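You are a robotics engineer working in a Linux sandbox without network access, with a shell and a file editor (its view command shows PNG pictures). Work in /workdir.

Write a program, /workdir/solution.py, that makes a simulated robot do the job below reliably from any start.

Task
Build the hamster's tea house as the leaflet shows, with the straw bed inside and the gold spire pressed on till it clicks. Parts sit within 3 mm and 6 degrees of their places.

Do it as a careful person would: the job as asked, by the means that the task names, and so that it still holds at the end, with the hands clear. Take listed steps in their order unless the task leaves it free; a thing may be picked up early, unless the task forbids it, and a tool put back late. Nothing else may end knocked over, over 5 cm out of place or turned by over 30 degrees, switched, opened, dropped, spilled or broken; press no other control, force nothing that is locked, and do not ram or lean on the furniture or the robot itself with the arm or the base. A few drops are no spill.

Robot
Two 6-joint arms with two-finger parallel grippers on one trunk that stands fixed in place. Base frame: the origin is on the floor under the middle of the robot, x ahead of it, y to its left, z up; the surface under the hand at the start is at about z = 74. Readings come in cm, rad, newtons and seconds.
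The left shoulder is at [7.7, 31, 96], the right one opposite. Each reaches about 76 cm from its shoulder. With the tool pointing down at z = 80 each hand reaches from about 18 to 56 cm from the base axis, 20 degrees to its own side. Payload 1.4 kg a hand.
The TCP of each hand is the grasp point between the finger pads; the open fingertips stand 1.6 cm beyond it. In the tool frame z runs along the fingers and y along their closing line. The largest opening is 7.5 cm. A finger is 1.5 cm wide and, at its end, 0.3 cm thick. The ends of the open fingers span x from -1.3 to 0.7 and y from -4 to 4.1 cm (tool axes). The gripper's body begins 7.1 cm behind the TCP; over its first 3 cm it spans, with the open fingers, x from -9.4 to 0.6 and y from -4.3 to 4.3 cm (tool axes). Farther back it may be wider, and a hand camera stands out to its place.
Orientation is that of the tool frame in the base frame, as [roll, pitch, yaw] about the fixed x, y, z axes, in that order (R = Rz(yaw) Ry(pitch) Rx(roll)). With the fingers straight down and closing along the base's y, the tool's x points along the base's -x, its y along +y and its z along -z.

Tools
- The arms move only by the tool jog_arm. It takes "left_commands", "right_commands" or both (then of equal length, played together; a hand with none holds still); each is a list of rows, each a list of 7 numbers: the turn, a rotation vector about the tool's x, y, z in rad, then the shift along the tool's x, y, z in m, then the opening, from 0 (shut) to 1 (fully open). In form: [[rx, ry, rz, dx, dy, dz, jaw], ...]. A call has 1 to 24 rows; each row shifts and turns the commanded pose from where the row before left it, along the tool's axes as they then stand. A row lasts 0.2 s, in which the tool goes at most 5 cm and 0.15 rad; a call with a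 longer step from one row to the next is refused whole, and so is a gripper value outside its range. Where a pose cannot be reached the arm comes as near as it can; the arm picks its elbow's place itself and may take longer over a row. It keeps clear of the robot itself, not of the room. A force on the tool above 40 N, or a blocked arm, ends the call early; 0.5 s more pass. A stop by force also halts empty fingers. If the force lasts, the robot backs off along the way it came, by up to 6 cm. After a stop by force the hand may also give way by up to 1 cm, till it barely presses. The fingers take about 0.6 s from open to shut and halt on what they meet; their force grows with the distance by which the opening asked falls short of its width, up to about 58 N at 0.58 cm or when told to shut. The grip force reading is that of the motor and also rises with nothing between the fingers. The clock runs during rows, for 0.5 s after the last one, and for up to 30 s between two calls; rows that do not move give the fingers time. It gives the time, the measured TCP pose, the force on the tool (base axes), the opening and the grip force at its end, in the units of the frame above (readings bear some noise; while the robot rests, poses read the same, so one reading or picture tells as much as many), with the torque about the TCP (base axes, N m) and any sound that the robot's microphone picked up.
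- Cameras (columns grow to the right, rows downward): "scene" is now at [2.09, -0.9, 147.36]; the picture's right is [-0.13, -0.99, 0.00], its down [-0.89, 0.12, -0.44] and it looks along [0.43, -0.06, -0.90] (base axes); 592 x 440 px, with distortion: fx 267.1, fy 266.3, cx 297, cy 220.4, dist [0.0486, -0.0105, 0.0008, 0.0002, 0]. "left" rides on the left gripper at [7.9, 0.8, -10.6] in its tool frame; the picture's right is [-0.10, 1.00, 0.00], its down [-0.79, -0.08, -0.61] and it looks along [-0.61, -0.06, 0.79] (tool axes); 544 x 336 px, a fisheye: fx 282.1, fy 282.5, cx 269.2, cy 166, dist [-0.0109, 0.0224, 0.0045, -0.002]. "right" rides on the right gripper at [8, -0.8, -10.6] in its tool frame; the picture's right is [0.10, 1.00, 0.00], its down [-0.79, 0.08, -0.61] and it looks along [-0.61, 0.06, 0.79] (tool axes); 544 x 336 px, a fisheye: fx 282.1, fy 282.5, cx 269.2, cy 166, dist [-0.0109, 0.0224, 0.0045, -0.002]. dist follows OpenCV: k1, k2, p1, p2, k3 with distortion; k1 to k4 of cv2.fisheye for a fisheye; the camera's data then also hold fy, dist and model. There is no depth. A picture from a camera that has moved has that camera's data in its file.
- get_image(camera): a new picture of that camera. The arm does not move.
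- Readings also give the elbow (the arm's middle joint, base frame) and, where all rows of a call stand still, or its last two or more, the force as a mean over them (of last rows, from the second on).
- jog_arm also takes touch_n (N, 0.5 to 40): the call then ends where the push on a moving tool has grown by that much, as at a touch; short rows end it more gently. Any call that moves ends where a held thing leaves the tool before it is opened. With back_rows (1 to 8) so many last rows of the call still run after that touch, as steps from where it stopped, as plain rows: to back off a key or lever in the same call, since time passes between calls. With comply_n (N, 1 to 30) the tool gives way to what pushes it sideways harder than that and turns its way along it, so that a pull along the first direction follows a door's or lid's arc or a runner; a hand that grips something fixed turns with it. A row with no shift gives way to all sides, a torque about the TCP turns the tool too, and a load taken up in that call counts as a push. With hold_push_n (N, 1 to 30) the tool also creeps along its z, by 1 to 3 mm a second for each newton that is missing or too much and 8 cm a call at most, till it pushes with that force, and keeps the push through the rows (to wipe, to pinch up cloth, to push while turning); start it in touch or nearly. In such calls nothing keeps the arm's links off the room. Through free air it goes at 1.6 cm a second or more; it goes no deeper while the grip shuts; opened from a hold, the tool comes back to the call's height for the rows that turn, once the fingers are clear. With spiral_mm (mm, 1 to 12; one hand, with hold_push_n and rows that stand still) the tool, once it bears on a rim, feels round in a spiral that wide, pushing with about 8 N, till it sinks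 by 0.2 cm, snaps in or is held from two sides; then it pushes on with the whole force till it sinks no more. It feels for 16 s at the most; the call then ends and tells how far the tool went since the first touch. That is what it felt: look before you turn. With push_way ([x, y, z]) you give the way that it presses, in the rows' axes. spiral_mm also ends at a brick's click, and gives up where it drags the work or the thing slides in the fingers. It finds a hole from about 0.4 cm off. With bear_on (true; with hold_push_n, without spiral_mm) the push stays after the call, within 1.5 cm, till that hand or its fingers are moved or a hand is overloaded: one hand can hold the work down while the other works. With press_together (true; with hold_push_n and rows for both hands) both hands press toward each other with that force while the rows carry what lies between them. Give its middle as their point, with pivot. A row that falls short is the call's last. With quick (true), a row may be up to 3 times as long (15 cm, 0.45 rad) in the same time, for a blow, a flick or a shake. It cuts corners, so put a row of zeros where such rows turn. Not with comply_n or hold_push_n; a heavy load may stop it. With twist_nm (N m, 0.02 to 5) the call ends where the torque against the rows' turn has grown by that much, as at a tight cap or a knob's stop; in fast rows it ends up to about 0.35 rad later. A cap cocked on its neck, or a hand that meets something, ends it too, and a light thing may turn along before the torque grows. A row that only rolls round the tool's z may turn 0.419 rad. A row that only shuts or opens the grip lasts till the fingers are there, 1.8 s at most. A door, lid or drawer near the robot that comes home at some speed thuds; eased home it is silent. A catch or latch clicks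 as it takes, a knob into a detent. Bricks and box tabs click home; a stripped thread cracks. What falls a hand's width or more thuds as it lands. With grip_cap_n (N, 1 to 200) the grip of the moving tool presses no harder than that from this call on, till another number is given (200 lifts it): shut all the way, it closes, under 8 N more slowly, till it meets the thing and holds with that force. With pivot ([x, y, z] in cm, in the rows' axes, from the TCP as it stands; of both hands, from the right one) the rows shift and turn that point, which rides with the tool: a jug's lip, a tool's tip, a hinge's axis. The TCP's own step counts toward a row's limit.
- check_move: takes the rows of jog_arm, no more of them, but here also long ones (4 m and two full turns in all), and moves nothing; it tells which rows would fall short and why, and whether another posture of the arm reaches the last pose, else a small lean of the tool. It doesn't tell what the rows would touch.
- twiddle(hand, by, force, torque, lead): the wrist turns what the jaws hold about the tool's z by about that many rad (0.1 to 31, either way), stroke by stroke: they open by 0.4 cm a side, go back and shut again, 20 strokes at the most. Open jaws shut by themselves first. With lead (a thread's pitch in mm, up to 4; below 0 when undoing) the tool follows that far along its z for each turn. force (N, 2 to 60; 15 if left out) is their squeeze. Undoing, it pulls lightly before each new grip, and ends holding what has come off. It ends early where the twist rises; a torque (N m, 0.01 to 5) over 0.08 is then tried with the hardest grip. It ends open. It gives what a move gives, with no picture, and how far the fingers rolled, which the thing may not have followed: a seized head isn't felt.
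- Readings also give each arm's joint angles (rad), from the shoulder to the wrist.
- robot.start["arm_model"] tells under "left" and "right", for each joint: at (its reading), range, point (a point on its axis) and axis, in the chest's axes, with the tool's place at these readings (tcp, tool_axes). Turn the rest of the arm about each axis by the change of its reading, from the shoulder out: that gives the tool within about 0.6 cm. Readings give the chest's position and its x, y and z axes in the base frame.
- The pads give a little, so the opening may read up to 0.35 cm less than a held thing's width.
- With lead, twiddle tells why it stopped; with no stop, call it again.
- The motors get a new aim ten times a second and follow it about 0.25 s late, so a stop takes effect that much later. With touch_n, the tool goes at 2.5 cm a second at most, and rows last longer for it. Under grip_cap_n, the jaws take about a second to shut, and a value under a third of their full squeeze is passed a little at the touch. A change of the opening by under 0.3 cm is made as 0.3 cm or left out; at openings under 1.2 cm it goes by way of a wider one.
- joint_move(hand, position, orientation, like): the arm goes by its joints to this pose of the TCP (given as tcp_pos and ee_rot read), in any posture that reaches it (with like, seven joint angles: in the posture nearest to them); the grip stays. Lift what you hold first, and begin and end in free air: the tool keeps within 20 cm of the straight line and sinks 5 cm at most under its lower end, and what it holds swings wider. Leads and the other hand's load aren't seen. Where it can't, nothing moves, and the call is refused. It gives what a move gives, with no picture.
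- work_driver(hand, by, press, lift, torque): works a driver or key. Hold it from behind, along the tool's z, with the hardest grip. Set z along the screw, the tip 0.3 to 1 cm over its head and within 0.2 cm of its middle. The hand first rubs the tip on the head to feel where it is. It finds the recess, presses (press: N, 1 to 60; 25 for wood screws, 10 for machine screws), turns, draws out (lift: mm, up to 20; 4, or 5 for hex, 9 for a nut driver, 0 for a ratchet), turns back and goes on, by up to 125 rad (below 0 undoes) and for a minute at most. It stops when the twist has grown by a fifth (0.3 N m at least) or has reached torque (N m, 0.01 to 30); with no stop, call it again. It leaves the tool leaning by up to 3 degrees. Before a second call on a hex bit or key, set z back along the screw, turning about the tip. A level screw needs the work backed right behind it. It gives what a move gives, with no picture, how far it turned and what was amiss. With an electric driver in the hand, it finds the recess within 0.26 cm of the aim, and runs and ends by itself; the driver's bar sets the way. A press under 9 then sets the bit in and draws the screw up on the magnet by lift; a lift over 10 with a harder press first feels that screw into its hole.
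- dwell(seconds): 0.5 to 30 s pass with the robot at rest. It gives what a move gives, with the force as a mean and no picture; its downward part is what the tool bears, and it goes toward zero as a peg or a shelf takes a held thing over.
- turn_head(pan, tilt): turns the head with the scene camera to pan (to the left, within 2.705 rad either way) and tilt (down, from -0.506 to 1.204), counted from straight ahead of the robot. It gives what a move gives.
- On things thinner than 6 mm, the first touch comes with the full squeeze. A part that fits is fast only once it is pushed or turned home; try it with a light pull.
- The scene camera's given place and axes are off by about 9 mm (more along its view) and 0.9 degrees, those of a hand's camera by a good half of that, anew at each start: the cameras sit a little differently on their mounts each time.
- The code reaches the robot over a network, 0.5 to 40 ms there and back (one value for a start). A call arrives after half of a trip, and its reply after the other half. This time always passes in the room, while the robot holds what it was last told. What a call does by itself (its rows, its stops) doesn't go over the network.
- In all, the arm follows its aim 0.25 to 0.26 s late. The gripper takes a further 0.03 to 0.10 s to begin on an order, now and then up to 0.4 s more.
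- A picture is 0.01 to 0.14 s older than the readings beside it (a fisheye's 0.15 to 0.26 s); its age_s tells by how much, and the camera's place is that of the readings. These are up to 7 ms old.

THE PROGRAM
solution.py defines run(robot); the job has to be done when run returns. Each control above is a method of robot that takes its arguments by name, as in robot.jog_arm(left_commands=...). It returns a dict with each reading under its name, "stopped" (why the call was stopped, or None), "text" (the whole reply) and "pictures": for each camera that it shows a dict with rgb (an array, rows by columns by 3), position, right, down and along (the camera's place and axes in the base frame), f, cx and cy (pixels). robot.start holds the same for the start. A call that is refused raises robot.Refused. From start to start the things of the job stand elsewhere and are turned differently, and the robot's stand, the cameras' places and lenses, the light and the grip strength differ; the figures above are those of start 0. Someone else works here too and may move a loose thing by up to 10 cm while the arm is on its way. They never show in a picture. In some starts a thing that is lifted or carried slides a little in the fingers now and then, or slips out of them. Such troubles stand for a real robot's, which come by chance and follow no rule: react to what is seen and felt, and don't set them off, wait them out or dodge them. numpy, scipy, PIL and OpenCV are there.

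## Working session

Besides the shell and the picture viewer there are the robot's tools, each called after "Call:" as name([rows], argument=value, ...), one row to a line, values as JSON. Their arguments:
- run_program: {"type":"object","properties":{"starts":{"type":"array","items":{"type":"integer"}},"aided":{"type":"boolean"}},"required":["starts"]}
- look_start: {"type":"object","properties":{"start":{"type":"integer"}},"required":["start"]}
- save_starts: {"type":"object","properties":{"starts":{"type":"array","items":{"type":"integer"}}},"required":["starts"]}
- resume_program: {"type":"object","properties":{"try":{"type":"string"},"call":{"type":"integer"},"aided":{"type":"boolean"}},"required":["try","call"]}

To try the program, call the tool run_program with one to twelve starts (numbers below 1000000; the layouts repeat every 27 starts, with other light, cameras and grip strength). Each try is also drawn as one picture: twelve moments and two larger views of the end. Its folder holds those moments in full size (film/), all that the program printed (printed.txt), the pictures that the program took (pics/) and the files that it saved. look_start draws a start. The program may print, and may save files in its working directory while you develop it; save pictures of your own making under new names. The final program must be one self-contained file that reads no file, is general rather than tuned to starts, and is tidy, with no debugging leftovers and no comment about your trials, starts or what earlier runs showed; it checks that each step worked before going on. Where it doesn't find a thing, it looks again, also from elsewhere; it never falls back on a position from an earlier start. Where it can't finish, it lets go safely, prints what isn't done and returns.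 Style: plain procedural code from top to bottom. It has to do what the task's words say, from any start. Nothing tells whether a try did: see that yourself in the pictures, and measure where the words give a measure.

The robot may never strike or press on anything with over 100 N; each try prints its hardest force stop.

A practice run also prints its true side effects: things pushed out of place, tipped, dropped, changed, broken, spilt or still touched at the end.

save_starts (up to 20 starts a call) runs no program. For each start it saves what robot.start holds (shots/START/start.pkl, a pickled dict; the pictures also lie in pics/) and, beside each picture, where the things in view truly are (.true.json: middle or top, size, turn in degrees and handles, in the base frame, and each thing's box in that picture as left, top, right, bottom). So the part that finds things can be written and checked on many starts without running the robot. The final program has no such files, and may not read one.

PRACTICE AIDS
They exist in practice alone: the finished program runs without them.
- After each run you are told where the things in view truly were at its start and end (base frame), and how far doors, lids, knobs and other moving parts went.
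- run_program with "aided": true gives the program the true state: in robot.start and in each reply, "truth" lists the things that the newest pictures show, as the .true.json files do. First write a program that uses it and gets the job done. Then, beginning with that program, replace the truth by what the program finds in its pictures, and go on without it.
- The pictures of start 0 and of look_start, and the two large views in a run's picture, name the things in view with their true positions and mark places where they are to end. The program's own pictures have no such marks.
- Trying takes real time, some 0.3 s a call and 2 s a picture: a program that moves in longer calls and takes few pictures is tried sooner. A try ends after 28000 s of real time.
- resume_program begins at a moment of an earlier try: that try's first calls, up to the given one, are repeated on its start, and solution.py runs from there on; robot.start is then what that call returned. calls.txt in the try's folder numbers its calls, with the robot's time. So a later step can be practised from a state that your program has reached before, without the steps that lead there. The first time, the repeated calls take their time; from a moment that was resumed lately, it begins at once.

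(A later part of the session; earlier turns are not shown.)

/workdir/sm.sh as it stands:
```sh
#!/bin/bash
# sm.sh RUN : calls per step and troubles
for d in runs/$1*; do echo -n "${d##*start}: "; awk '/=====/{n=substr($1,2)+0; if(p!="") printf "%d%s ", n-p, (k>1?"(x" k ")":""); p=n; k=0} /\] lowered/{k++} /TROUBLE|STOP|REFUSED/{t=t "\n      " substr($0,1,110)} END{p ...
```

Call:
run_program(starts=[22,78,25,26,16,62,54,55,118,87,73,58])

```text
start 22: the program ran to its end; ended at 1249 s after 955 calls; force stops 0; side effects: none; picture: runs/030_start22/film.png
truly, at the start (base frame, cm): straw bed block middle [46.0, 36.6, 75.7], turned 129.0 degrees; grooved corner post middle [54.1, 14.0, 80.3], turned -90.0 degrees; grooved corner post middle [54.1, 19.8, 80.3], turned -90.0 degrees; grooved corner post middle [54.1, 25.6, 80.3], turned -90.0 degrees; grooved corner post middle [54.1, 31.4, 80.3], turned -90.0 degrees; paper-paned wall middle [47.5, 26.0, 79.2], turned -90.0 degrees; round-window wall middle [34.1, 18.5, 79.2], turned -90.0 degrees; round-window wall middle [34.1, 29.5, 79.2], turned -90.0 degrees; doorway wall middle [41.5, 17.5, 79.2], turned -90.0 degrees; wide lower roof middle [48.5, -24.0, 77.1], turned -90.0 degrees; red upper storey middle [48.0, -40.5, 77.5], turned 150.0 degrees; pointed top roof middle [33.8, -20.5, 78.2], turned -90.0 degrees; veranda railing middle [39.8, -36.5, 77.5], turned -90.0 degrees; veranda railing middle [34.3, -36.5, 77.5], turned -90.0 degrees; gold roof spire middle [27.9, -39.6, 76.4], turned 45.0 degrees; tea house floor middle [42.3, -4.0, 76.4], turned -90.0 degrees
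truly, at the end (base frame, cm): straw bed block middle [43.7, -4.0, 77.5], turned 90.0 degrees; grooved corner post middle [48.0, -9.4, 80.5], turned -90.0 degrees; grooved corner post middle [39.6, -9.4, 80.5], turned 179.0 degrees; grooved corner post middle [48.0, 1.4, 80.5], turned -90.0 degrees; grooved corner post middle [39.6, 1.4, 80.5], turned -90.0 degrees; round-window wall middle [43.8, -9.4, 80.4], turned 180.0 degrees; round-window wall middle [43.8, 1.4, 80.4], turned 180.0 degrees; doorway wall middle [39.6, -4.0, 80.4], turned -90.0 degrees; wide lower roof middle [43.8, -4.0, 84.8], turned -90.0 degrees; red upper storey middle [43.7, -4.0, 86.4], turned -180.0 degrees; pointed top roof middle [43.7, -4.0, 89.9], turned 0.0 degrees; veranda railing middle [35.6, 1.0, 77.7], turned 90.0 degrees; veranda railing middle [35.5, -9.0, 77.7], turned -90.0 degrees; gold roof spire middle [43.7, -4.0, 93.2], turned -168.0 degrees
The tea house is built.

start 78: the program ran to its end; ended at 3268 s after 2258 calls; force stops 0; side effects: house spire is still touched; picture: runs/030_start78/film.png
truly, at the start (base frame, cm): straw bed block middle [22.7, -11.9, 76.3], turned 124.0 degrees; grooved corner post middle [49.1, 9.0, 80.3], turned -90.0 degrees; grooved corner post middle [49.1, 14.8, 80.3], turned -90.0 degrees; grooved corner post middle [49.1, 20.6, 80.3], turned -90.0 degrees; grooved corner post middle [49.1, 26.4, 80.3], turned -90.0 degrees; paper-paned wall middle [42.5, 21.0, 79.2], turned -90.0 degrees; round-window wall middle [29.1, 13.5, 79.2], turned -90.0 degrees; round-window wall middle [29.1, 24.5, 79.2], turned -90.0 degrees; doorway wall middle [36.5, 12.5, 79.2], turned -90.0 degrees; wide lower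 roof middle [43.5, -29.0, 77.1], turned -90.0 degrees; red upper storey middle [34.6, -50.4, 76.7], turned -172.0 degrees; pointed top roof middle [23.0, -25.3, 78.2], turned -164.0 degrees; veranda railing middle [34.8, -41.5, 77.5], turned -90.0 degrees; veranda railing middle [29.3, -41.5, 77.5], turned -90.0 degrees; gold roof spire middle [34.5, -37.1, 76.4], turned -2.0 degrees; tea house floor middle [37.3, -9.0, 76.4], turned -90.0 degrees
truly, at the end (base frame, cm): straw bed block middle [38.7, -9.0, 77.5], turned 90.0 degrees; grooved corner post middle [43.1, -14.4, 80.5], turned -180.0 degrees; grooved corner post middle [34.6, -14.4, 80.5], turned 179.0 degrees; grooved corner post middle [43.0, -3.5, 80.5], turned -90.0 degrees; grooved corner post middle [34.6, -3.5, 80.5], turned -180.0 degrees; round-window wall middle [38.9, -14.4, 80.4], turned -180.0 degrees; round-window wall middle [38.9, -3.5, 80.4], turned -180.0 degrees; doorway wall middle [34.6, -8.9, 80.4], turned -90.0 degrees; wide lower roof middle [38.9, -8.9, 84.8], turned -90.0 degrees; red upper storey middle [38.9, -8.9, 86.4], turned -90.0 degrees; pointed top roof middle [39.0, -8.9, 89.9], turned 0.0 degrees; veranda railing middle [30.6, -4.0, 77.7], turned 90.0 degrees; veranda railing middle [30.6, -13.9, 77.7], turned 90.0 degrees; gold roof spire middle [11.8, -2.6, 14.6], turned 55.0 degrees; tea house floor middle [37.3, -9.0, 76.4], turned -90.0 degrees; tea house kit board middle [37.3, -9.0, 75.4], turned -90.0 degrees
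Stopped: the spire is nowhere to be seen. Not in place: spire.

start 25: the program ran to its end; ended at 1431 s after 990 calls; force stops 0; side effects: none; picture: runs/030_start25/film.png
truly, at the start (base frame, cm): straw bed block middle [28.5, 20.9, 76.3], turned 51.0 degrees; grooved corner post middle [54.1, 29.0, 80.3], turned -90.0 degrees; grooved corner post middle [54.1, 34.8, 80.3], turned -90.0 degrees; grooved corner post middle [54.1, 40.6, 80.3], turned -90.0 degrees; grooved corner post middle [54.1, 46.4, 80.3], turned -90.0 degrees; paper-paned wall middle [47.5, 41.0, 79.2], turned -90.0 degrees; round-window wall middle [34.1, 33.5, 79.2], turned -90.0 degrees; round-window wall middle [34.1, 44.5, 79.2], turned -90.0 degrees; doorway wall middle [41.5, 32.5, 79.2], turned -90.0 degrees; wide lower roof middle [49.2, -12.6, 77.1], turned -85.0 degrees; red upper storey middle [29.5, -14.6, 77.5], turned 115.0 degrees; pointed top roof middle [33.8, -5.5, 78.2], turned -90.0 degrees; veranda railing middle [39.8, -21.5, 77.5], turned -90.0 degrees; veranda railing middle [34.3, -21.5, 77.5], turned -90.0 degrees; gold roof spire middle [35.4, 1.3, 76.4], turned 111.0 degrees; tea house floor middle [42.3, 11.0, 76.4], turned -90.0 degrees
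truly, at the end (base frame, cm): straw bed block middle [43.7, 11.1, 77.5], turned 90.0 degrees; grooved corner post middle [48.0, 5.6, 80.5], turned -90.0 degrees; grooved corner post middle [39.6, 5.6, 80.5], turned -91.0 degrees; grooved corner post middle [48.0, 16.4, 80.5], turned -90.0 degrees; grooved corner post middle [39.6, 16.4, 80.5], turned -90.0 degrees; paper-paned wall middle [48.0, 11.0, 80.4], turned 90.0 degrees; round-window wall middle [43.8, 5.6, 80.4], turned -180.0 degrees; doorway wall middle [39.6, 11.0, 80.4], turned 90.0 degrees; wide lower roof middle [43.8, 11.0, 84.8], turned -90.0 degrees; red upper storey middle [43.8, 11.0, 86.4], turned 179.0 degrees; pointed top roof middle [43.7, 11.0, 89.9], turned -91.0 degrees; veranda railing middle [35.6, 16.0, 77.7], turned -90.0 degrees; veranda railing middle [35.6, 6.1, 77.7], turned -90.0 degrees; gold roof spire middle [43.7, 11.0, 93.2], turned 168.0 degrees; tea house floor middle [42.3, 11.0, 76.4], turned -90.0 degrees; tea house kit board middle [42.3, 11.0, 75.4], turned -90.0 degrees
The tea house is built.

start 26: the program ran to its end; ended at 1407 s after 1094 calls; force stops 0; side effects: none; picture: runs/030_start26/film.png
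truly, at the start (base frame, cm): straw bed block middle [52.6, 43.1, 76.3], turned 162.0 degrees; grooved corner post middle [64.1, 24.0, 80.3], turned -90.0 degrees; grooved corner post middle [64.1, 29.8, 80.3], turned -90.0 degrees; grooved corner post middle [64.1, 35.6, 80.3], turned -90.0 degrees; grooved corner post middle [64.1, 41.4, 80.3], turned -90.0 degrees; paper-paned wall middle [57.5, 36.0, 79.2], turned -90.0 degrees; round-window wall middle [44.1, 28.5, 79.2], turned -90.0 degrees; round-window wall middle [44.1, 39.5, 79.2], turned -90.0 degrees; doorway wall middle [51.5, 27.5, 79.2], turned -90.0 degrees; wide lower roof middle [58.5, -14.0, 77.1], turned -90.0 degrees; red upper storey middle [56.7, -26.6, 77.5], turned -11.0 degrees; pointed top roof middle [38.9, -1.6, 78.2], turned 0.0 degrees; veranda railing middle [49.8, -26.5, 77.5], turned -90.0 degrees; veranda railing middle [44.3, -26.5, 77.5], turned -90.0 degrees; gold roof spire middle [41.0, -28.4, 76.4], turned -52.0 degrees; tea house floor middle [52.3, 6.0, 76.4], turned -90.0 degrees
truly, at the end (base frame, cm): straw bed block middle [53.8, 6.0, 77.5], turned 90.0 degrees; grooved corner post middle [58.0, 0.6, 80.5], turned -90.0 degrees; grooved corner post middle [49.6, 0.6, 80.5], turned -90.0 degrees; grooved corner post middle [58.0, 11.4, 80.5], turned -90.0 degrees; grooved corner post middle [49.6, 11.3, 80.5], turned -90.0 degrees; paper-paned wall middle [58.0, 6.0, 80.4], turned -90.0 degrees; round-window wall middle [53.8, 0.6, 80.4], turned 0.0 degrees; round-window wall middle [53.7, 11.4, 80.4], turned -180.0 degrees; doorway wall middle [49.6, 5.9, 80.4], turned -90.0 degrees; wide lower roof middle [53.8, 6.0, 84.8], turned -90.0 degrees; red upper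 storey middle [53.8, 5.9, 86.4], turned -90.0 degrees; pointed top roof middle [53.9, 5.9, 89.9], turned 0.0 degrees; veranda railing middle [45.6, 10.9, 77.7], turned -90.0 degrees; veranda railing middle [45.6, 1.0, 77.7], turned -90.0 degrees; gold roof spire middle [53.9, 5.9, 93.2], turned 129.0 degrees
The tea house is built.

start 16: the program ran to its end; ended at 1629 s after 1357 calls; force stops 0; side effects: none; picture: runs/030_start16/film.png
truly, at the start (base frame, cm): straw bed block middle [52.0, 24.6, 76.3], turned -92.0 degrees; grooved corner post middle [59.1, 24.0, 80.3], turned -90.0 degrees; grooved corner post middle [59.1, 29.8, 80.3], turned -90.0 degrees; grooved corner post middle [59.1, 35.6, 80.3], turned -90.0 degrees; grooved corner post middle [59.1, 41.4, 80.3], turned -90.0 degrees; paper-paned wall middle [52.5, 36.0, 79.2], turned -90.0 degrees; round-window wall middle [39.1, 28.5, 79.2], turned -90.0 degrees; round-window wall middle [39.1, 39.5, 79.2], turned -90.0 degrees; doorway wall middle [46.5, 27.5, 79.2], turned -90.0 degrees; wide lower roof middle [53.5, -14.0, 77.1], turned -90.0 degrees; red upper storey middle [53.3, -35.1, 76.8], turned 80.0 degrees; pointed top roof middle [35.4, -10.2, 78.2], turned -117.0 degrees; veranda railing middle [44.8, -26.5, 77.5], turned -90.0 degrees; veranda railing middle [39.3, -26.5, 77.5], turned -90.0 degrees; gold roof spire middle [47.4, -32.5, 76.4], turned -105.0 degrees
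truly, at the end (base frame, cm): straw bed block middle [48.8, 6.0, 77.5], turned -90.0 degrees; grooved corner post middle [53.1, 0.6, 80.5], turned -90.0 degrees; grooved corner post middle [44.6, 0.6, 80.5], turned -90.0 degrees; grooved corner post middle [53.1, 11.4, 80.5], turned -90.0 degrees; grooved corner post middle [44.6, 11.5, 80.5], turned -90.0 degrees; paper-paned wall middle [53.1, 6.1, 80.4], turned -90.0 degrees; round-window wall middle [48.9, 0.6, 80.4], turned 0.0 degrees; round-window wall middle [48.8, 11.4, 80.4], turned 180.0 degrees; doorway wall middle [44.6, 6.0, 80.4], turned -90.0 degrees; wide lower roof middle [48.9, 6.1, 84.8], turned -90.0 degrees; red upper storey middle [48.9, 6.1, 86.4], turned -180.0 degrees; pointed top roof middle [48.8, 6.2, 89.9], turned -90.0 degrees; veranda railing middle [40.6, 11.0, 77.7], turned -90.0 degrees; veranda railing middle [40.6, 1.1, 77.7], turned -91.0 degrees; gold roof spire middle [48.8, 6.2, 93.2], turned 170.0 degrees
The tea house is built.

start 62: the program ran to its end; ended at 1458 s after 1054 calls; force stops 0; side effects: none; picture: runs/030_start62/film.png
truly, at the start (base frame, cm): straw bed block middle [46.8, 8.8, 76.3], turned 95.0 degrees; grooved corner post middle [54.1, 14.0, 80.3], turned -90.0 degrees; grooved corner post middle [54.1, 19.8, 80.3], turned -90.0 degrees; grooved corner post middle [54.1, 25.6, 80.3], turned -90.0 degrees; grooved corner post middle [54.1, 31.4, 80.3], turned -90.0 degrees; paper-paned wall middle [47.5, 26.0, 79.2], turned -90.0 degrees; round-window wall middle [34.1, 18.5, 79.2], turned -90.0 degrees; round-window wall middle [34.1, 29.5, 79.2], turned -90.0 degrees; doorway wall middle [41.5, 17.5, 79.2],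 turned -90.0 degrees; wide lower roof middle [48.5, -24.0, 77.1], turned -90.0 degrees; red upper storey middle [44.6, -46.7, 76.5], turned 104.0 degrees; pointed top roof middle [30.0, -21.5, 78.2], turned -170.0 degrees; veranda railing middle [39.8, -36.5, 77.5], turned -90.0 degrees; veranda railing middle [34.3, -36.5, 77.5], turned -90.0 degrees; gold roof spire middle [61.2, -40.0, 74.6], turned -153.0 degrees; tea house floor middle [42.3, -4.0, 76.4], turned -90.0 degrees
truly, at the end (base frame, cm): straw bed block middle [43.7, -3.9, 77.5], turned 90.0 degrees; grooved corner post middle [48.0, -9.4, 80.5], turned -90.0 degrees; grooved corner post middle [39.6, -9.4, 80.5], turned -180.0 degrees; grooved corner post middle [48.0, 1.4, 80.5], turned -90.0 degrees; grooved corner post middle [39.6, 1.4, 80.5], turned -90.0 degrees; round-window wall middle [43.8, -9.4, 80.4], turned -180.0 degrees; round-window wall middle [43.8, 1.4, 80.4], turned 0.0 degrees; doorway wall middle [39.6, -4.0, 80.4], turned -90.0 degrees; wide lower roof middle [43.8, -3.9, 84.8], turned -90.0 degrees; red upper storey middle [43.9, -4.0, 86.4], turned -90.0 degrees; pointed top roof middle [43.8, -4.0, 89.9], turned -89.0 degrees; veranda railing middle [35.6, 1.0, 77.7], turned 90.0 degrees; veranda railing middle [35.6, -9.0, 77.7], turned 90.0 degrees; gold roof spire middle [43.8, -4.0, 93.2], turned 43.0 degrees
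The tea house is built.

start 54: the program ran to its end; ended at 1903 s after 1373 calls; force stops 0; side effects: none; picture: runs/030_start54/film.png
truly, at the start (base frame, cm): straw bed block middle [24.9, 9.9, 76.3], turned -11.0 degrees; grooved corner post middle [49.1, 14.0, 80.3], turned -90.0 degrees; grooved corner post middle [49.1, 19.8, 80.3], turned -90.0 degrees; grooved corner post middle [49.1, 25.6, 80.3], turned -90.0 degrees; grooved corner post middle [49.1, 31.4, 80.3], turned -90.0 degrees; paper-paned wall middle [42.5, 26.0, 79.2], turned -90.0 degrees; round-window wall middle [29.1, 18.5, 79.2], turned -90.0 degrees; round-window wall middle [29.1, 29.5, 79.2], turned -90.0 degrees; doorway wall middle [36.5, 17.5, 79.2], turned -90.0 degrees; wide lower roof middle [43.5, -24.0, 77.1], turned -90.0 degrees; red upper storey middle [24.6, -42.0, 77.5], turned 163.0 degrees; pointed top roof middle [26.8, -19.9, 78.2], turned 111.0 degrees; veranda railing middle [34.8, -36.5, 77.5], turned -90.0 degrees; veranda railing middle [29.3, -36.5, 77.5], turned -90.0 degrees; gold roof spire middle [52.0, -37.3, 76.4], turned -98.0 degrees; tea house floor middle [37.3, -4.0, 76.4], turned -90.0 degrees
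truly, at the end (base frame, cm): straw bed block middle [38.7, -3.9, 77.5], turned -90.0 degrees; grooved corner post middle [43.1, -9.3, 80.5], turned -180.0 degrees; grooved corner post middle [34.6, -9.3, 80.5], turned -180.0 degrees; grooved corner post middle [43.0, 1.5, 80.5], turned -90.0 degrees; grooved corner post middle [34.6, 1.5, 80.5], turned -90.0 degrees; round-window wall middle [38.9, -9.3, 80.4], turned -180.0 degrees; round-window wall middle [38.9, 1.5, 80.4], turned -180.0 degrees; doorway wall middle [34.6, -3.9, 80.4], turned -90.0 degrees; wide lower roof middle [38.8, -3.9, 84.8], turned -90.0 degrees; red upper storey middle [38.9, -3.8, 86.4], turned 0.0 degrees; pointed top roof middle [38.9, -3.8, 89.9], turned 180.0 degrees; veranda railing middle [30.6, 1.0, 77.7], turned 91.0 degrees; veranda railing middle [30.6, -9.0, 77.7], turned -90.0 degrees; gold roof spire middle [38.9, -3.8, 93.2], turned 11.0 degrees
The tea house is built.

start 55: the program ran to its end; ended at 1242 s after 953 calls; force stops 0; side effects: none; picture: runs/030_start55/film.png
truly, at the start (base frame, cm): straw bed block middle [28.7, 34.6, 76.3], turned 100.0 degrees; grooved corner post middle [54.1, 19.0, 80.3], turned -90.0 degrees; grooved corner post middle [54.1, 24.8, 80.3], turned -90.0 degrees; grooved corner post middle [54.1, 30.6, 80.3], turned -90.0 degrees; grooved corner post middle [54.1, 36.4, 80.3], turned -90.0 degrees; paper-paned wall middle [47.5, 31.0, 79.2], turned -90.0 degrees; round-window wall middle [34.1, 23.5, 79.2], turned -90.0 degrees; round-window wall middle [34.1, 34.5, 79.2], turned -90.0 degrees; doorway wall middle [41.5, 22.5, 79.2], turned -90.0 degrees; wide lower roof middle [48.5, -19.0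, 77.1], turned -90.0 degrees; red upper storey middle [47.3, -39.2, 77.1], turned 33.0 degrees; pointed top roof middle [32.3, -15.8, 78.2], turned -175.0 degrees; veranda railing middle [39.8, -31.5, 77.5], turned -90.0 degrees; veranda railing middle [34.3, -31.5, 77.5], turned -90.0 degrees; gold roof spire middle [29.8, -29.6, 76.4], turned 2.0 degrees
truly, at the end (base frame, cm): straw bed block middle [43.8, 1.1, 77.5], turned 90.0 degrees; grooved corner post middle [48.1, -4.4, 80.5], turned -90.0 degrees; grooved corner post middle [39.7, -4.4, 80.5], turned -91.0 degrees; grooved corner post middle [48.1, 6.4, 80.5], turned -90.0 degrees; grooved corner post middle [39.6, 6.4, 80.5], turned -90.0 degrees; paper-paned wall middle [48.1, 1.0, 80.4], turned 90.0 degrees; round-window wall middle [43.9, -4.4, 80.4], turned 0.0 degrees; round-window wall middle [43.9, 6.4, 80.4], turned -180.0 degrees; doorway wall middle [39.7, 1.0, 80.4], turned -90.0 degrees; wide lower roof middle [43.9, 1.0, 84.8], turned -90.0 degrees; red upper storey middle [43.9, 0.9, 86.4], turned 91.0 degrees; pointed top roof middle [43.9, 0.9, 89.9], turned -179.0 degrees; veranda railing middle [35.7, 6.0, 77.7], turned 90.0 degrees; veranda railing middle [35.7, -4.0, 77.7], turned 90.0 degrees; gold roof spire middle [43.9, 0.9, 93.2], turned -164.0 degrees
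The tea house is built.

start 118: the program ran to its end; ended at 1565 s after 1108 calls; force stops 0; side effects: none; picture: runs/030_start118/film.png
truly, at the start (base frame, cm): straw bed block middle [28.5, 16.5, 76.3], turned -63.0 degrees; grooved corner post middle [54.1, 24.0, 80.3], turned -90.0 degrees; grooved corner post middle [54.1, 29.8, 80.3], turned -90.0 degrees; grooved corner post middle [54.1, 35.6, 80.3], turned -90.0 degrees; grooved corner post middle [54.1, 41.4, 80.3], turned -90.0 degrees; paper-paned wall middle [47.5, 36.0, 79.2], turned -90.0 degrees; round-window wall middle [34.1, 28.5, 79.2], turned -90.0 degrees; round-window wall middle [34.1, 39.5, 79.2], turned -90.0 degrees; doorway wall middle [41.5, 27.5, 79.2], turned -90.0 degrees; wide lower roof middle [48.5, -14.0, 77.1], turned -90.0 degrees; red upper storey middle [47.2, -34.1, 77.2], turned -25.0 degrees; pointed top roof middle [33.8, -10.5, 78.2], turned -90.0 degrees; veranda railing middle [39.8, -26.5, 77.5], turned -90.0 degrees; veranda railing middle [34.3, -26.5, 77.5], turned -90.0 degrees; gold roof spire middle [26.1, -1.6, 74.7], turned -86.0 degrees; tea house floor middle [42.3, 6.0, 76.4], turned -90.0 degrees
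truly, at the end (base frame, cm): straw bed block middle [43.7, 6.1, 77.5], turned -90.0 degrees; grooved corner post middle [48.0, 0.6, 80.5], turned -90.0 degrees; grooved corner post middle [39.6, 0.6, 80.5], turned -90.0 degrees; grooved corner post middle [48.0, 11.5, 80.5], turned -90.0 degrees; grooved corner post middle [39.6, 11.4, 80.5], turned -90.0 degrees; paper-paned wall middle [48.0, 6.0, 80.4], turned 90.0 degrees; round-window wall middle [43.9, 0.7, 80.4], turned 0.0 degrees; doorway wall middle [39.6, 6.0, 80.4], turned -90.0 degrees; wide lower roof middle [43.9, 6.0, 84.8], turned -90.0 degrees; red upper storey middle [43.9, 6.1, 86.4], turned 90.0 degrees; pointed top roof middle [43.9, 6.1, 89.9], turned -90.0 degrees; veranda railing middle [35.6, 11.1, 77.7], turned -90.0 degrees; veranda railing middle [35.6, 1.1, 77.7], turned -90.0 degrees; gold roof spire middle [43.9, 6.1, 93.2], turned -101.0 degrees
The tea house is built.

start 87: the program ran to its end; ended at 1864 s after 1374 calls; force stops 0; side effects: none; picture: runs/030_start87/film.png
truly, at the start (base frame, cm): straw bed block middle [21.8, 23.3, 76.1], turned 127.0 degrees; grooved corner post middle [49.1, 9.0, 80.3], turned -90.0 degrees; grooved corner post middle [49.1, 14.8, 80.3], turned -90.0 degrees; grooved corner post middle [49.1, 20.6, 80.3], turned -90.0 degrees; grooved corner post middle [49.1, 26.4, 80.3], turned -90.0 degrees; paper-paned wall middle [42.5, 21.0, 79.2], turned -90.0 degrees; round-window wall middle [29.1, 13.5, 79.2], turned -90.0 degrees; round-window wall middle [29.1, 24.5, 79.2], turned -90.0 degrees; doorway wall middle [36.5, 12.5, 79.2], turned -90.0 degrees; wide lower roof middle [43.5, -29.0, 77.1], turned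 -90.0 degrees; red upper storey middle [43.1, -45.0, 77.5], turned -48.0 degrees; pointed top roof middle [26.5, -22.9, 78.2], turned 10.0 degrees; veranda railing middle [34.8, -41.5, 77.5], turned -90.0 degrees; veranda railing middle [29.3, -41.5, 77.5], turned -90.0 degrees; gold roof spire middle [53.8, -33.6, 74.6], turned -144.0 degrees; tea house floor middle [37.3, -9.0, 76.4], turned -90.0 degrees
truly, at the end (base frame, cm): straw bed block middle [38.8, -8.9, 77.5], turned -90.0 degrees; grooved corner post middle [43.0, -14.3, 80.5], turned -180.0 degrees; grooved corner post middle [34.6, -14.3, 80.5], turned 180.0 degrees; grooved corner post middle [43.0, -3.5, 80.5], turned -180.0 degrees; grooved corner post middle [34.6, -3.5, 80.5], turned -180.0 degrees; round-window wall middle [38.8, -14.3, 80.4], turned 180.0 degrees; round-window wall middle [38.8, -3.5, 80.4], turned -180.0 degrees; doorway wall middle [34.6, -9.0, 80.4], turned -90.0 degrees; wide lower roof middle [38.8, -8.9, 84.8], turned -90.0 degrees; red upper storey middle [38.9, -9.0, 86.4], turned 0.0 degrees; pointed top roof middle [38.9, -8.9, 89.9], turned 0.0 degrees; veranda railing middle [30.6, -4.0, 77.7], turned 90.0 degrees; veranda railing middle [30.6, -13.9, 77.7], turned 91.0 degrees; gold roof spire middle [38.9, -8.9, 93.2], turned 9.0 degrees; tea house floor middle [37.3, -8.9, 76.4], turned -90.0 degrees; tea house kit board middle [37.3, -9.0, 75.4], turned -90.0 degrees
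The tea house is built.

start 73: the program ran to its end; ended at 1833 s after 1309 calls; force stops 0; side effects: none; picture: runs/030_start73/film.png
truly, at the start (base frame, cm): straw bed block middle [60.5, -10.0, 76.3], turned -90.0 degrees; grooved corner post middle [59.1, 14.0, 80.3], turned -90.0 degrees; grooved corner post middle [59.1, 19.8, 80.3], turned -90.0 degrees; grooved corner post middle [59.1, 25.6, 80.3], turned -90.0 degrees; grooved corner post middle [59.1, 31.4, 80.3], turned -90.0 degrees; paper-paned wall middle [52.5, 26.0, 79.2], turned -90.0 degrees; round-window wall middle [39.1, 18.5, 79.2], turned -90.0 degrees; round-window wall middle [39.1, 29.5, 79.2], turned -90.0 degrees; doorway wall middle [46.5, 17.5, 79.2], turned -90.0 degrees; wide lower roof middle [53.5, -24.0, 77.1], turned -90.0 degrees; red upper storey middle [58.8, -37.5, 77.5], turned -94.0 degrees; pointed top roof middle [37.1, -17.6, 78.2], turned 171.0 degrees; veranda railing middle [44.8, -36.5, 77.5], turned -90.0 degrees; veranda railing middle [39.3, -36.5, 77.5], turned -90.0 degrees; gold roof spire middle [31.5, -9.8, 74.6], turned -6.0 degrees; tea house floor middle [47.3, -4.0, 76.4], turned -90.0 degrees
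truly, at the end (base frame, cm): straw bed block middle [48.8, -3.9, 77.5], turned -90.0 degrees; grooved corner post middle [53.0, -9.4, 80.5], turned 180.0 degrees; grooved corner post middle [44.6, -9.3, 80.5], turned 179.0 degrees; grooved corner post middle [53.0, 1.4, 80.5], turned -90.0 degrees; grooved corner post middle [44.6, 1.4, 80.5], turned -90.0 degrees; paper-paned wall middle [53.0, -4.0, 80.4], turned -90.0 degrees; round-window wall middle [48.9, -9.4, 80.4], turned 180.0 degrees; round-window wall middle [48.9, 1.4, 80.4], turned 0.0 degrees; doorway wall middle [44.6, -3.9, 80.4], turned -90.0 degrees; wide lower roof middle [48.8, -4.0, 84.8], turned -90.0 degrees; red upper storey middle [48.9, -4.0, 86.4], turned -90.0 degrees; pointed top roof middle [48.9, -4.0, 89.9], turned 180.0 degrees; veranda railing middle [40.6, 1.0, 77.7], turned 90.0 degrees; veranda railing middle [40.5, -8.9, 77.7], turned 90.0 degrees; gold roof spire middle [48.9, -4.0, 93.2], turned -33.0 degrees
The tea house is built.

start 58: the program ran to its end; ended at 1432 s after 1070 calls; force stops 0; side effects: none; picture: runs/030_start58/film.png
truly, at the start (base frame, cm): straw bed block middle [26.5, 7.8, 75.9], turned -4.0 degrees; grooved corner post middle [54.1, 29.0, 80.3], turned -90.0 degrees; grooved corner post middle [54.1, 34.8, 80.3], turned -90.0 degrees; grooved corner post middle [54.1, 40.6, 80.3], turned -90.0 degrees; grooved corner post middle [54.1, 46.4, 80.3], turned -90.0 degrees; paper-paned wall middle [47.5, 41.0, 79.2], turned -90.0 degrees; round-window wall middle [34.1, 33.5, 79.2], turned -90.0 degrees; round-window wall middle [34.1, 44.5, 79.2], turned -90.0 degrees; doorway wall middle [41.5, 32.5, 79.2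], turned -90.0 degrees; wide lower roof middle [48.5, -9.0, 77.1], turned -90.0 degrees; red upper storey middle [45.8, -23.7, 77.5], turned 29.0 degrees; pointed top roof middle [32.2, -10.4, 78.2], turned 106.0 degrees; veranda railing middle [39.8, -21.5, 77.5], turned -90.0 degrees; veranda railing middle [34.3, -21.5, 77.5], turned -90.0 degrees; gold roof spire middle [52.7, -29.2, 74.6], turned 98.0 degrees; tea house floor middle [42.3, 11.0, 76.4], turned -90.0 degrees
truly, at the end (base frame, cm): straw bed block middle [43.8, 11.0, 77.5], turned -90.0 degrees; grooved corner post middle [48.0, 5.6, 80.5], turned -90.0 degrees; grooved corner post middle [39.6, 5.6, 80.5], turned -90.0 degrees; grooved corner post middle [48.0, 16.4, 80.5], turned -90.0 degrees; grooved corner post middle [39.6, 16.4, 80.5], turned -90.0 degrees; paper-paned wall middle [48.0, 10.9, 80.4], turned 90.0 degrees; round-window wall middle [43.8, 5.6, 80.4], turned 179.0 degrees; doorway wall middle [39.6, 11.0, 80.4], turned 90.0 degrees; wide lower roof middle [43.9, 11.0, 84.8], turned -90.0 degrees; red upper storey middle [43.9, 11.0, 86.4], turned 89.0 degrees; pointed top roof middle [43.9, 11.0, 89.9], turned 179.0 degrees; veranda railing middle [35.6, 16.0, 77.7], turned -90.0 degrees; veranda railing middle [35.6, 6.0, 77.7], turned -90.0 degrees; gold roof spire middle [43.9, 11.0, 93.2], turned -162.0 degrees; tea house floor middle [42.3, 11.0, 76.4], turned -90.0 degrees; tea house kit board middle [42.3, 11.0, 75.4], turned -90.0 degrees
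The tea house is built.
```

```bash
cd /workdir && ./sm.sh 030 14; grep -n "=====" runs/030_start78/log.txt | tail -4
```

```text
118: 140 51 50 47 45 54 89 65 56 72 68 57 49 50 46 145 | real 2018.59
16: 6 50 50 62 46 47 69 72 57 61 81(x2) 378(x12) 62 82 54 156(x2) | real 2342.72
      [872] TROUBLE the railing does not go in
22: 6 48 69 85(x2) 52 44 64 63 66 55 55 53 60 48 44 119 | real 1633.17
25: 12 47 59 47 53 49 59 65 58 56 60 60 45 52 49 195 | real 2028.00
26: 6 55 55 45 52 52 66 59 59 191(x5) 55 54 71 48 60 142(x2) | real 1901.54
54: 6 41 50 55 44 42 53 70 57 62 64 82(x2) 81 84 50 508(x2) | real 3708.34
      [672] STOP right stopped in row 10 (right hand): the held thing left the tool; the commanded pose is now the m
      [673] TROUBLE the wide roof has slipped from the fingers
      [1167] TROUBLE the spire cannot be drawn clear
55: 6 49 49 51 56 51 73 72 74 61 59 59 47 49 60 113 | real 1632.48
58: 6 55 59 61 42 39 65 59 52 67 87(x2) 147(x4) 45 48 43 171 | real 2051.48
62: 22 42 52 87(x2) 76(x2) 46 69 52 76 53 62 61 49 57 62 164 | real 1869.14
73: 215 51 143(x3) 64 51 46 69 78 55 67 62 62 55 50 56 161 | real 2502.34
      [140] TROUBLE the fingers have missed the spire
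78: 6 49 55 54 54 46 131(x3) 65 83 70 138(x4) 55 65 59 71 1233(x3) | real 5857.34
      [289] TROUBLE there is no free way for the right hand
      [290] TROUBLE there is no free way for the right hand
      [291] TROUBLE there is no free way for the right hand
      [292] TROUBLE there is no free way for the right hand
      [1287] TROUBLE the spire has not stayed in its place
      [1579] TROUBLE the spire cannot be drawn clear
      [1870] TROUBLE the spire is nowhere to be seen
      [1943] TROUBLE the spire is nowhere to be seen
      [2022] TROUBLE the spire is nowhere to be seen
      [2100] TROUBLE the spire is nowhere to be seen
      [2178] TROUBLE the spire is nowhere to be seen
      [2256] TROUBLE the spire is nowhere to be seen
87: 6 168(x2) 102(x2) 47 71(x2) 46 54 58 61 66 129(x4) 59 57 47 56 323 | real 3141.01
1601:[895] ===== step 12 storey robot t 1105.00 real 1480.72 cpu 126.17
1707:[954] ===== step 13 pointed roof robot t 1176.30 real 1577.16 cpu 137.77
1838:[1025] ===== step 14 spire robot t 1286.80 real 1711.21 cpu 153.23
3607:[2258] ===== end robot t 3268.20 real 5857.34 cpu 2005.80
```

```bash
cd /workdir && grep -n "plan \|find spire\|TROUBLE\|STOP\|gap \|lowered\|placed\|astride\|hemmed" runs/030_start78/log.txt | awk -F'[][]' '$2>950' | cut -c1-230 | head -90
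```

```text
1706:[954] placed 0.93 [-0.03 -0.03  0.   -0.08 -0.06 -0.15]
1760:[977] plan right 2.23 open 4.00 lean 29.79 t [-13.84 -16.59   4.69] r [ -37.6 -146.1   -9.8] to t [ 1.55  0.03 11.73] r [   0.     0.1 -179.7] (0.8, 0)
1783:[992] gap 1.66 force 30.60
1830:[1019] lowered 0.04 [-0.03 -0.01 -0.04  0.05 -0.08 -0.68]
1837:[1025] placed 0.73 [-0.03  0.02 -0.04  0.26 -0.11 -0.52]
1852:[1036] find spire 0.84 t [ -2.86 -26.62   1.05] r [ 80.1  83.4 -58.6]
1853:[1036] plan right 0.06 open 1.10 lean 0.00 t [ -2.84 -27.24   2.71] r [124.7 129.8   0. ] to t [ -2.86 -26.62   1.05] r [ 80.1  83.4 -58.6] ()
1880:[1056] astride [-0.04 -0.04 -0.18 -0.01 -0.02 -0.01] [-1.1, 0.1, 0.3]
1931:[1091] find spire 0.89 t [ -2.63 -26.37   0.73] r [ 69.7  69.1 -69.6]
1945:[1102] find spire 0.78 t [ -2.71 -26.42   0.73] r [ 69.3  69.3 -69.2]
1946:[1102] plan right 6.79 open 3.70 lean 22.54 t [ -2.71 -27.82   1.93] r [-114.8 -115.   -22.9] to t [-8.27 15.52  0.25] r [-10.5  18.2  59.4] (0, 0)
1964:[1115] gap 1.37 force 30.80
2003:[1134] find spire 0.84 t [-8.27 15.39 -0.03] r [-0.2  0.3 58. ]
2004:[1134] plan right -0.04 open 3.70 lean 7.15 t [-8.33 15.29  1.87] r [-84.2 151.9   5.2] to t [ 1.62  0.01 15.97] r [-0.1  0.2 31. ] (0.9, 0)
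2018:[1140] find spire 0.89 t [-8.23 15.38 -0.02] r [-0.2  0.6 57.2]
2039:[1156] gap 1.37 force 30.50
2092:[1184] lowered 0.11 [-0.02  0.06 -0.11  0.42  0.16  0.11]
2154:[1225] lowered 0.56 [ 0.1  -0.09 -0.56  0.19 -0.31 -0.03]
2223:[1266] lowered 0.57 [-0.    0.08 -0.57  0.68 -0.31  0.18]
2241:[1283] placed 0.12 [-0.12  0.12 -0.2  -0.21 -0.2  -0.  ]
2249:[1287] placed 0.08 [ 0.   -0.    0.02  0.02  0.01 -0.  ]
2250:[1287] TROUBLE the spire has not stayed in its place
2251:[1287] plan right -0.11 open 3.70 lean 7.31 t [ 1.51 -0.04 17.84] r [-45.6 166.8   2.6] to t [ 1.62  0.01 15.97] r [-0.1  0.2 31. ] (0.9, 0)
2258:[1292] find spire 0.00 t [ 1.62  0.02 15.94] r [-0.2  0.1 30.5]
2267:[1295] find spire 0.48 t [-12.     9.12   1.06] r [116.   51.1 -84.8]
2278:[1300] find spire 0.85 t [-12.15   9.29   1.05] r [106.4  61.7 -77.7]
2292:[1310] find spire 0.84 t [-12.15   9.31   1.05] r [106.4  61.8 -77.7]
2293:[1310] plan right 0.00 open 1.10 lean 0.00 t [-12.46   8.77   2.71] r [-90.5 155.6   0. ] to t [-12.15   9.31   1.05] r [106.4  61.8 -77.7] ()
2319:[1330] astride [ 0.04 -0.1  -0.05  0.01 -0.   -0.01] [-0.8, -0.6, 1.6]
2379:[1361] find spire 0.88 t [-12.1    9.62   1.04] r [107.2  60.8 -78.6]
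2394:[1372] find spire 0.76 t [-12.15   9.61   0.73] r [ 90.3  52.8 -90.3]
2395:[1372] plan right 0.00 open 1.10 lean 0.00 t [-12.47   9.04   2.71] r [  90.8 -155.4   -0. ] to t [-12.15   9.61   0.73] r [ 90.3  52.8 -90.3] ()
2424:[1396] astride [ 0.06  0.04 -0.08  0.01 -0.01 -0.  ] [-1.3, -2.3, 0.2]
2475:[1431] find spire 0.85 t [-12.31   9.66   0.69] r [ 89.5  53.2 -90. ]
2490:[1443] find spire 0.74 t [-12.33   9.67   0.69] r [ 89.6  53.2 -90. ]
2491:[1443] plan right 0.00 open 1.10 lean 0.00 t [-12.64   9.1    2.67] r [  91.8 -154.8    0. ] to t [-12.33   9.67   0.69] r [ 89.6  53.2 -90. ] ()
2518:[1465] astride [ 0.05 -0.21 -0.19  0.    0.   -0.  ] [0.6, 1.9, 0.5]
2567:[1500] find spire 0.92 t [-12.39   9.73   0.66] r [ 89.   53.4 -89.8]
2582:[1512] find spire 0.75 t [-12.38   9.71   0.65] r [ 89.4  53.2 -90.2]
2583:[1512] plan right 0.00 open 1.10 lean 0.00 t [-12.69   9.14   2.63] r [  91.8 -154.8    0. ] to t [-12.38   9.71   0.65] r [ 89.4  53.2 -90.2] ()
2619:[1544] astride [-0.03 -0.08 -0.13  0.   -0.01  0.  ] [1.0, 1.5, 0.0]
2666:[1579] find spire 0.85 t [-13.08   9.82   0.64] r [ 87.4  55.  -88.2]
2667:[1579] TROUBLE the spire cannot be drawn clear
2682:[1592] find spire 0.70 t [-13.12   9.73   1.05] r [104.8  63.4 -76.6]
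2683:[1592] plan right 0.00 open 1.10 lean 0.00 t [-13.41   9.18   2.71] r [  93.2 -154.    -0. ] to t [-13.12   9.73   1.05] r [104.8  63.4 -76.6] ()
2717:[1620] astride [-0.06 -0.11 -0.03  0.   -0.01  0.  ] [-0.2, 1.3, 0.6]
2764:[1647] find spire 0.89 t [-13.57   9.91   1.02] r [104.   64.4 -76. ]
2785:[1659] find spire 0.81 t [-13.62   9.91   1.06] r [104.5  63.7 -76.3]
2786:[1659] plan right 0.00 open 1.10 lean 0.00 t [-13.9    9.36   2.72] r [  93.7 -153.7    0. ] to t [-13.62   9.91   1.06] r [104.5  63.7 -76.3] ()
2822:[1691] astride [-0.01 -0.04 -0.07  0.03 -0.   -0.  ] [0.8, 1.4, 2.1]
2876:[1722] find spire 0.88 t [-14.08  10.1    1.05] r [102.1  66.1 -74.5]
2897:[1734] find spire 0.77 t [-14.12  10.15   1.06] r [101.2  66.9 -73.9]
2898:[1734] plan right 0.00 open 1.10 lean 0.00 t [-14.37   9.58   2.71] r [  99.3 -150.1   -0. ] to t [-14.12  10.15   1.06] r [101.2  66.9 -73.9] ()
2934:[1766] astride [ 0.11  0.01 -0.1   0.02 -0.01 -0.  ] [-0.2, -2.0, 0.7]
2976:[1801] find spire 0.00 t [-14.71  10.47   1.05] r [102.4  65.9 -74.8]
2978:[1804] find spire 0.00 t [-14.71  10.47   1.05] r [102.4  65.9 -74.8]
2982:[1809] find spire 0.00 t [-14.71  10.47   1.05] r [102.4  65.9 -74.8]
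2986:[1814] find spire 0.00 t [-14.71  10.47   1.05] r [102.4  65.9 -74.8]
2990:[1819] find spire 0.00 t [-14.71  10.47   1.05] r [102.4  65.9 -74.8]
3000:[1824] find spire 0.40 t [ -2.97 -33.39   0.74] r [-57.9  75.9  57.9]
3004:[1829] find spire 0.00 t [-14.71  10.47   1.05] r [102.4  65.9 -74.8]
3008:[1834] find spire 0.00 t [-14.71  10.47   1.05] r [102.4  65.9 -74.8]
3012:[1840] find spire 0.00 t [-14.71  10.47   1.05] r [102.4  65.9 -74.8]
3018:[1845] find spire 0.24 t [-8.9  22.19  1.06] r [-55.6  96.5  40.6]
3026:[1850] find spire 0.43 t [ -3.   -30.79   0.73] r [ 57.3  76.1 -57.4]
3038:[1855] find spire 0.29 t [-7.84 33.84  0.73] r [ 59.6  75.  -59.6]
3042:[1860] find spire 0.00 t [-14.71  10.47   1.05] r [102.4  65.9 -74.8]
3046:[1865] find spire 0.00 t [-14.71  10.47   1.05] r [102.4  65.9 -74.8]
3066:[1870] find spire 0.34 t [ -1.92 -33.17   1.06] r [-76.3  85.9  55.7]
3067:[1870] TROUBLE the spire is nowhere to be seen
3070:[1873] find spire 0.00 t [-14.71  10.47   1.05] r [102.4  65.9 -74.8]
3074:[1878] find spire 0.00 t [-14.71  10.47   1.05] r [102.4  65.9 -74.8]
3078:[1883] find spire 0.00 t [-14.71  10.47   1.05] r [102.4  65.9 -74.8]
3082:[1888] find spire 0.00 t [-14.71  10.47   1.05] r [102.4  65.9 -74.8]
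3093:[1893] find spire 0.45 t [ -3.   -33.42   0.74] r [-57.2  76.2  57.2]
3101:[1898] find spire 0.42 t [-1.1  -8.54  1.06] r [  1.8 107.7  -1.3]
3105:[1903] find spire 0.00 t [ -3.   -33.42   0.74] r [-57.2  76.2  57.2]
3109:[1908] find spire 0.00 t [ -3.   -33.42   0.74] r [-57.2  76.2  57.2]
3119:[1913] find spire 0.31 t [ -7.33 -33.19   1.06] r [-81.3  82.7  59.4]
3124:[1918] find spire 0.21 t [-8.87 21.82  1.06] r [-70.3  89.4  51.3]
3129:[1923] find spire 0.43 t [ -3.05 -33.22   0.74] r [-56.8  76.4  56.8]
3133:[1928] find spire 0.00 t [ -3.   -33.42   0.74] r [-57.2  76.2  57.2]
3137:[1933] find spire 0.00 t [ -3.   -33.42   0.74] r [-57.2  76.2  57.2]
3141:[1938] find spire 0.00 t [ -3.   -33.42   0.74] r [-57.2  76.2  57.2]
3157:[1943] find spire 0.36 t [ -5.83 -30.6    1.21] r [ 83.1  59.1 -83.2]
3158:[1943] TROUBLE the spire is nowhere to be seen
3161:[1946] find spire 0.00 t [ -3.   -33.42   0.74] r [-57.2  76.2  57.2]
3172:[1951] find spire 0.34 t [-1.16 -8.26  0.74] r [ 13.1  89.3 -13.1]
3177:[1956] find spire 0.49 t [ -3.08 -33.52   0.74] r [-55.6  77.   55.6]
3194:[1961] find spire 0.34 t [-0.9  -8.18  0.73] r [ 13.9  89.2 -13.9]
```

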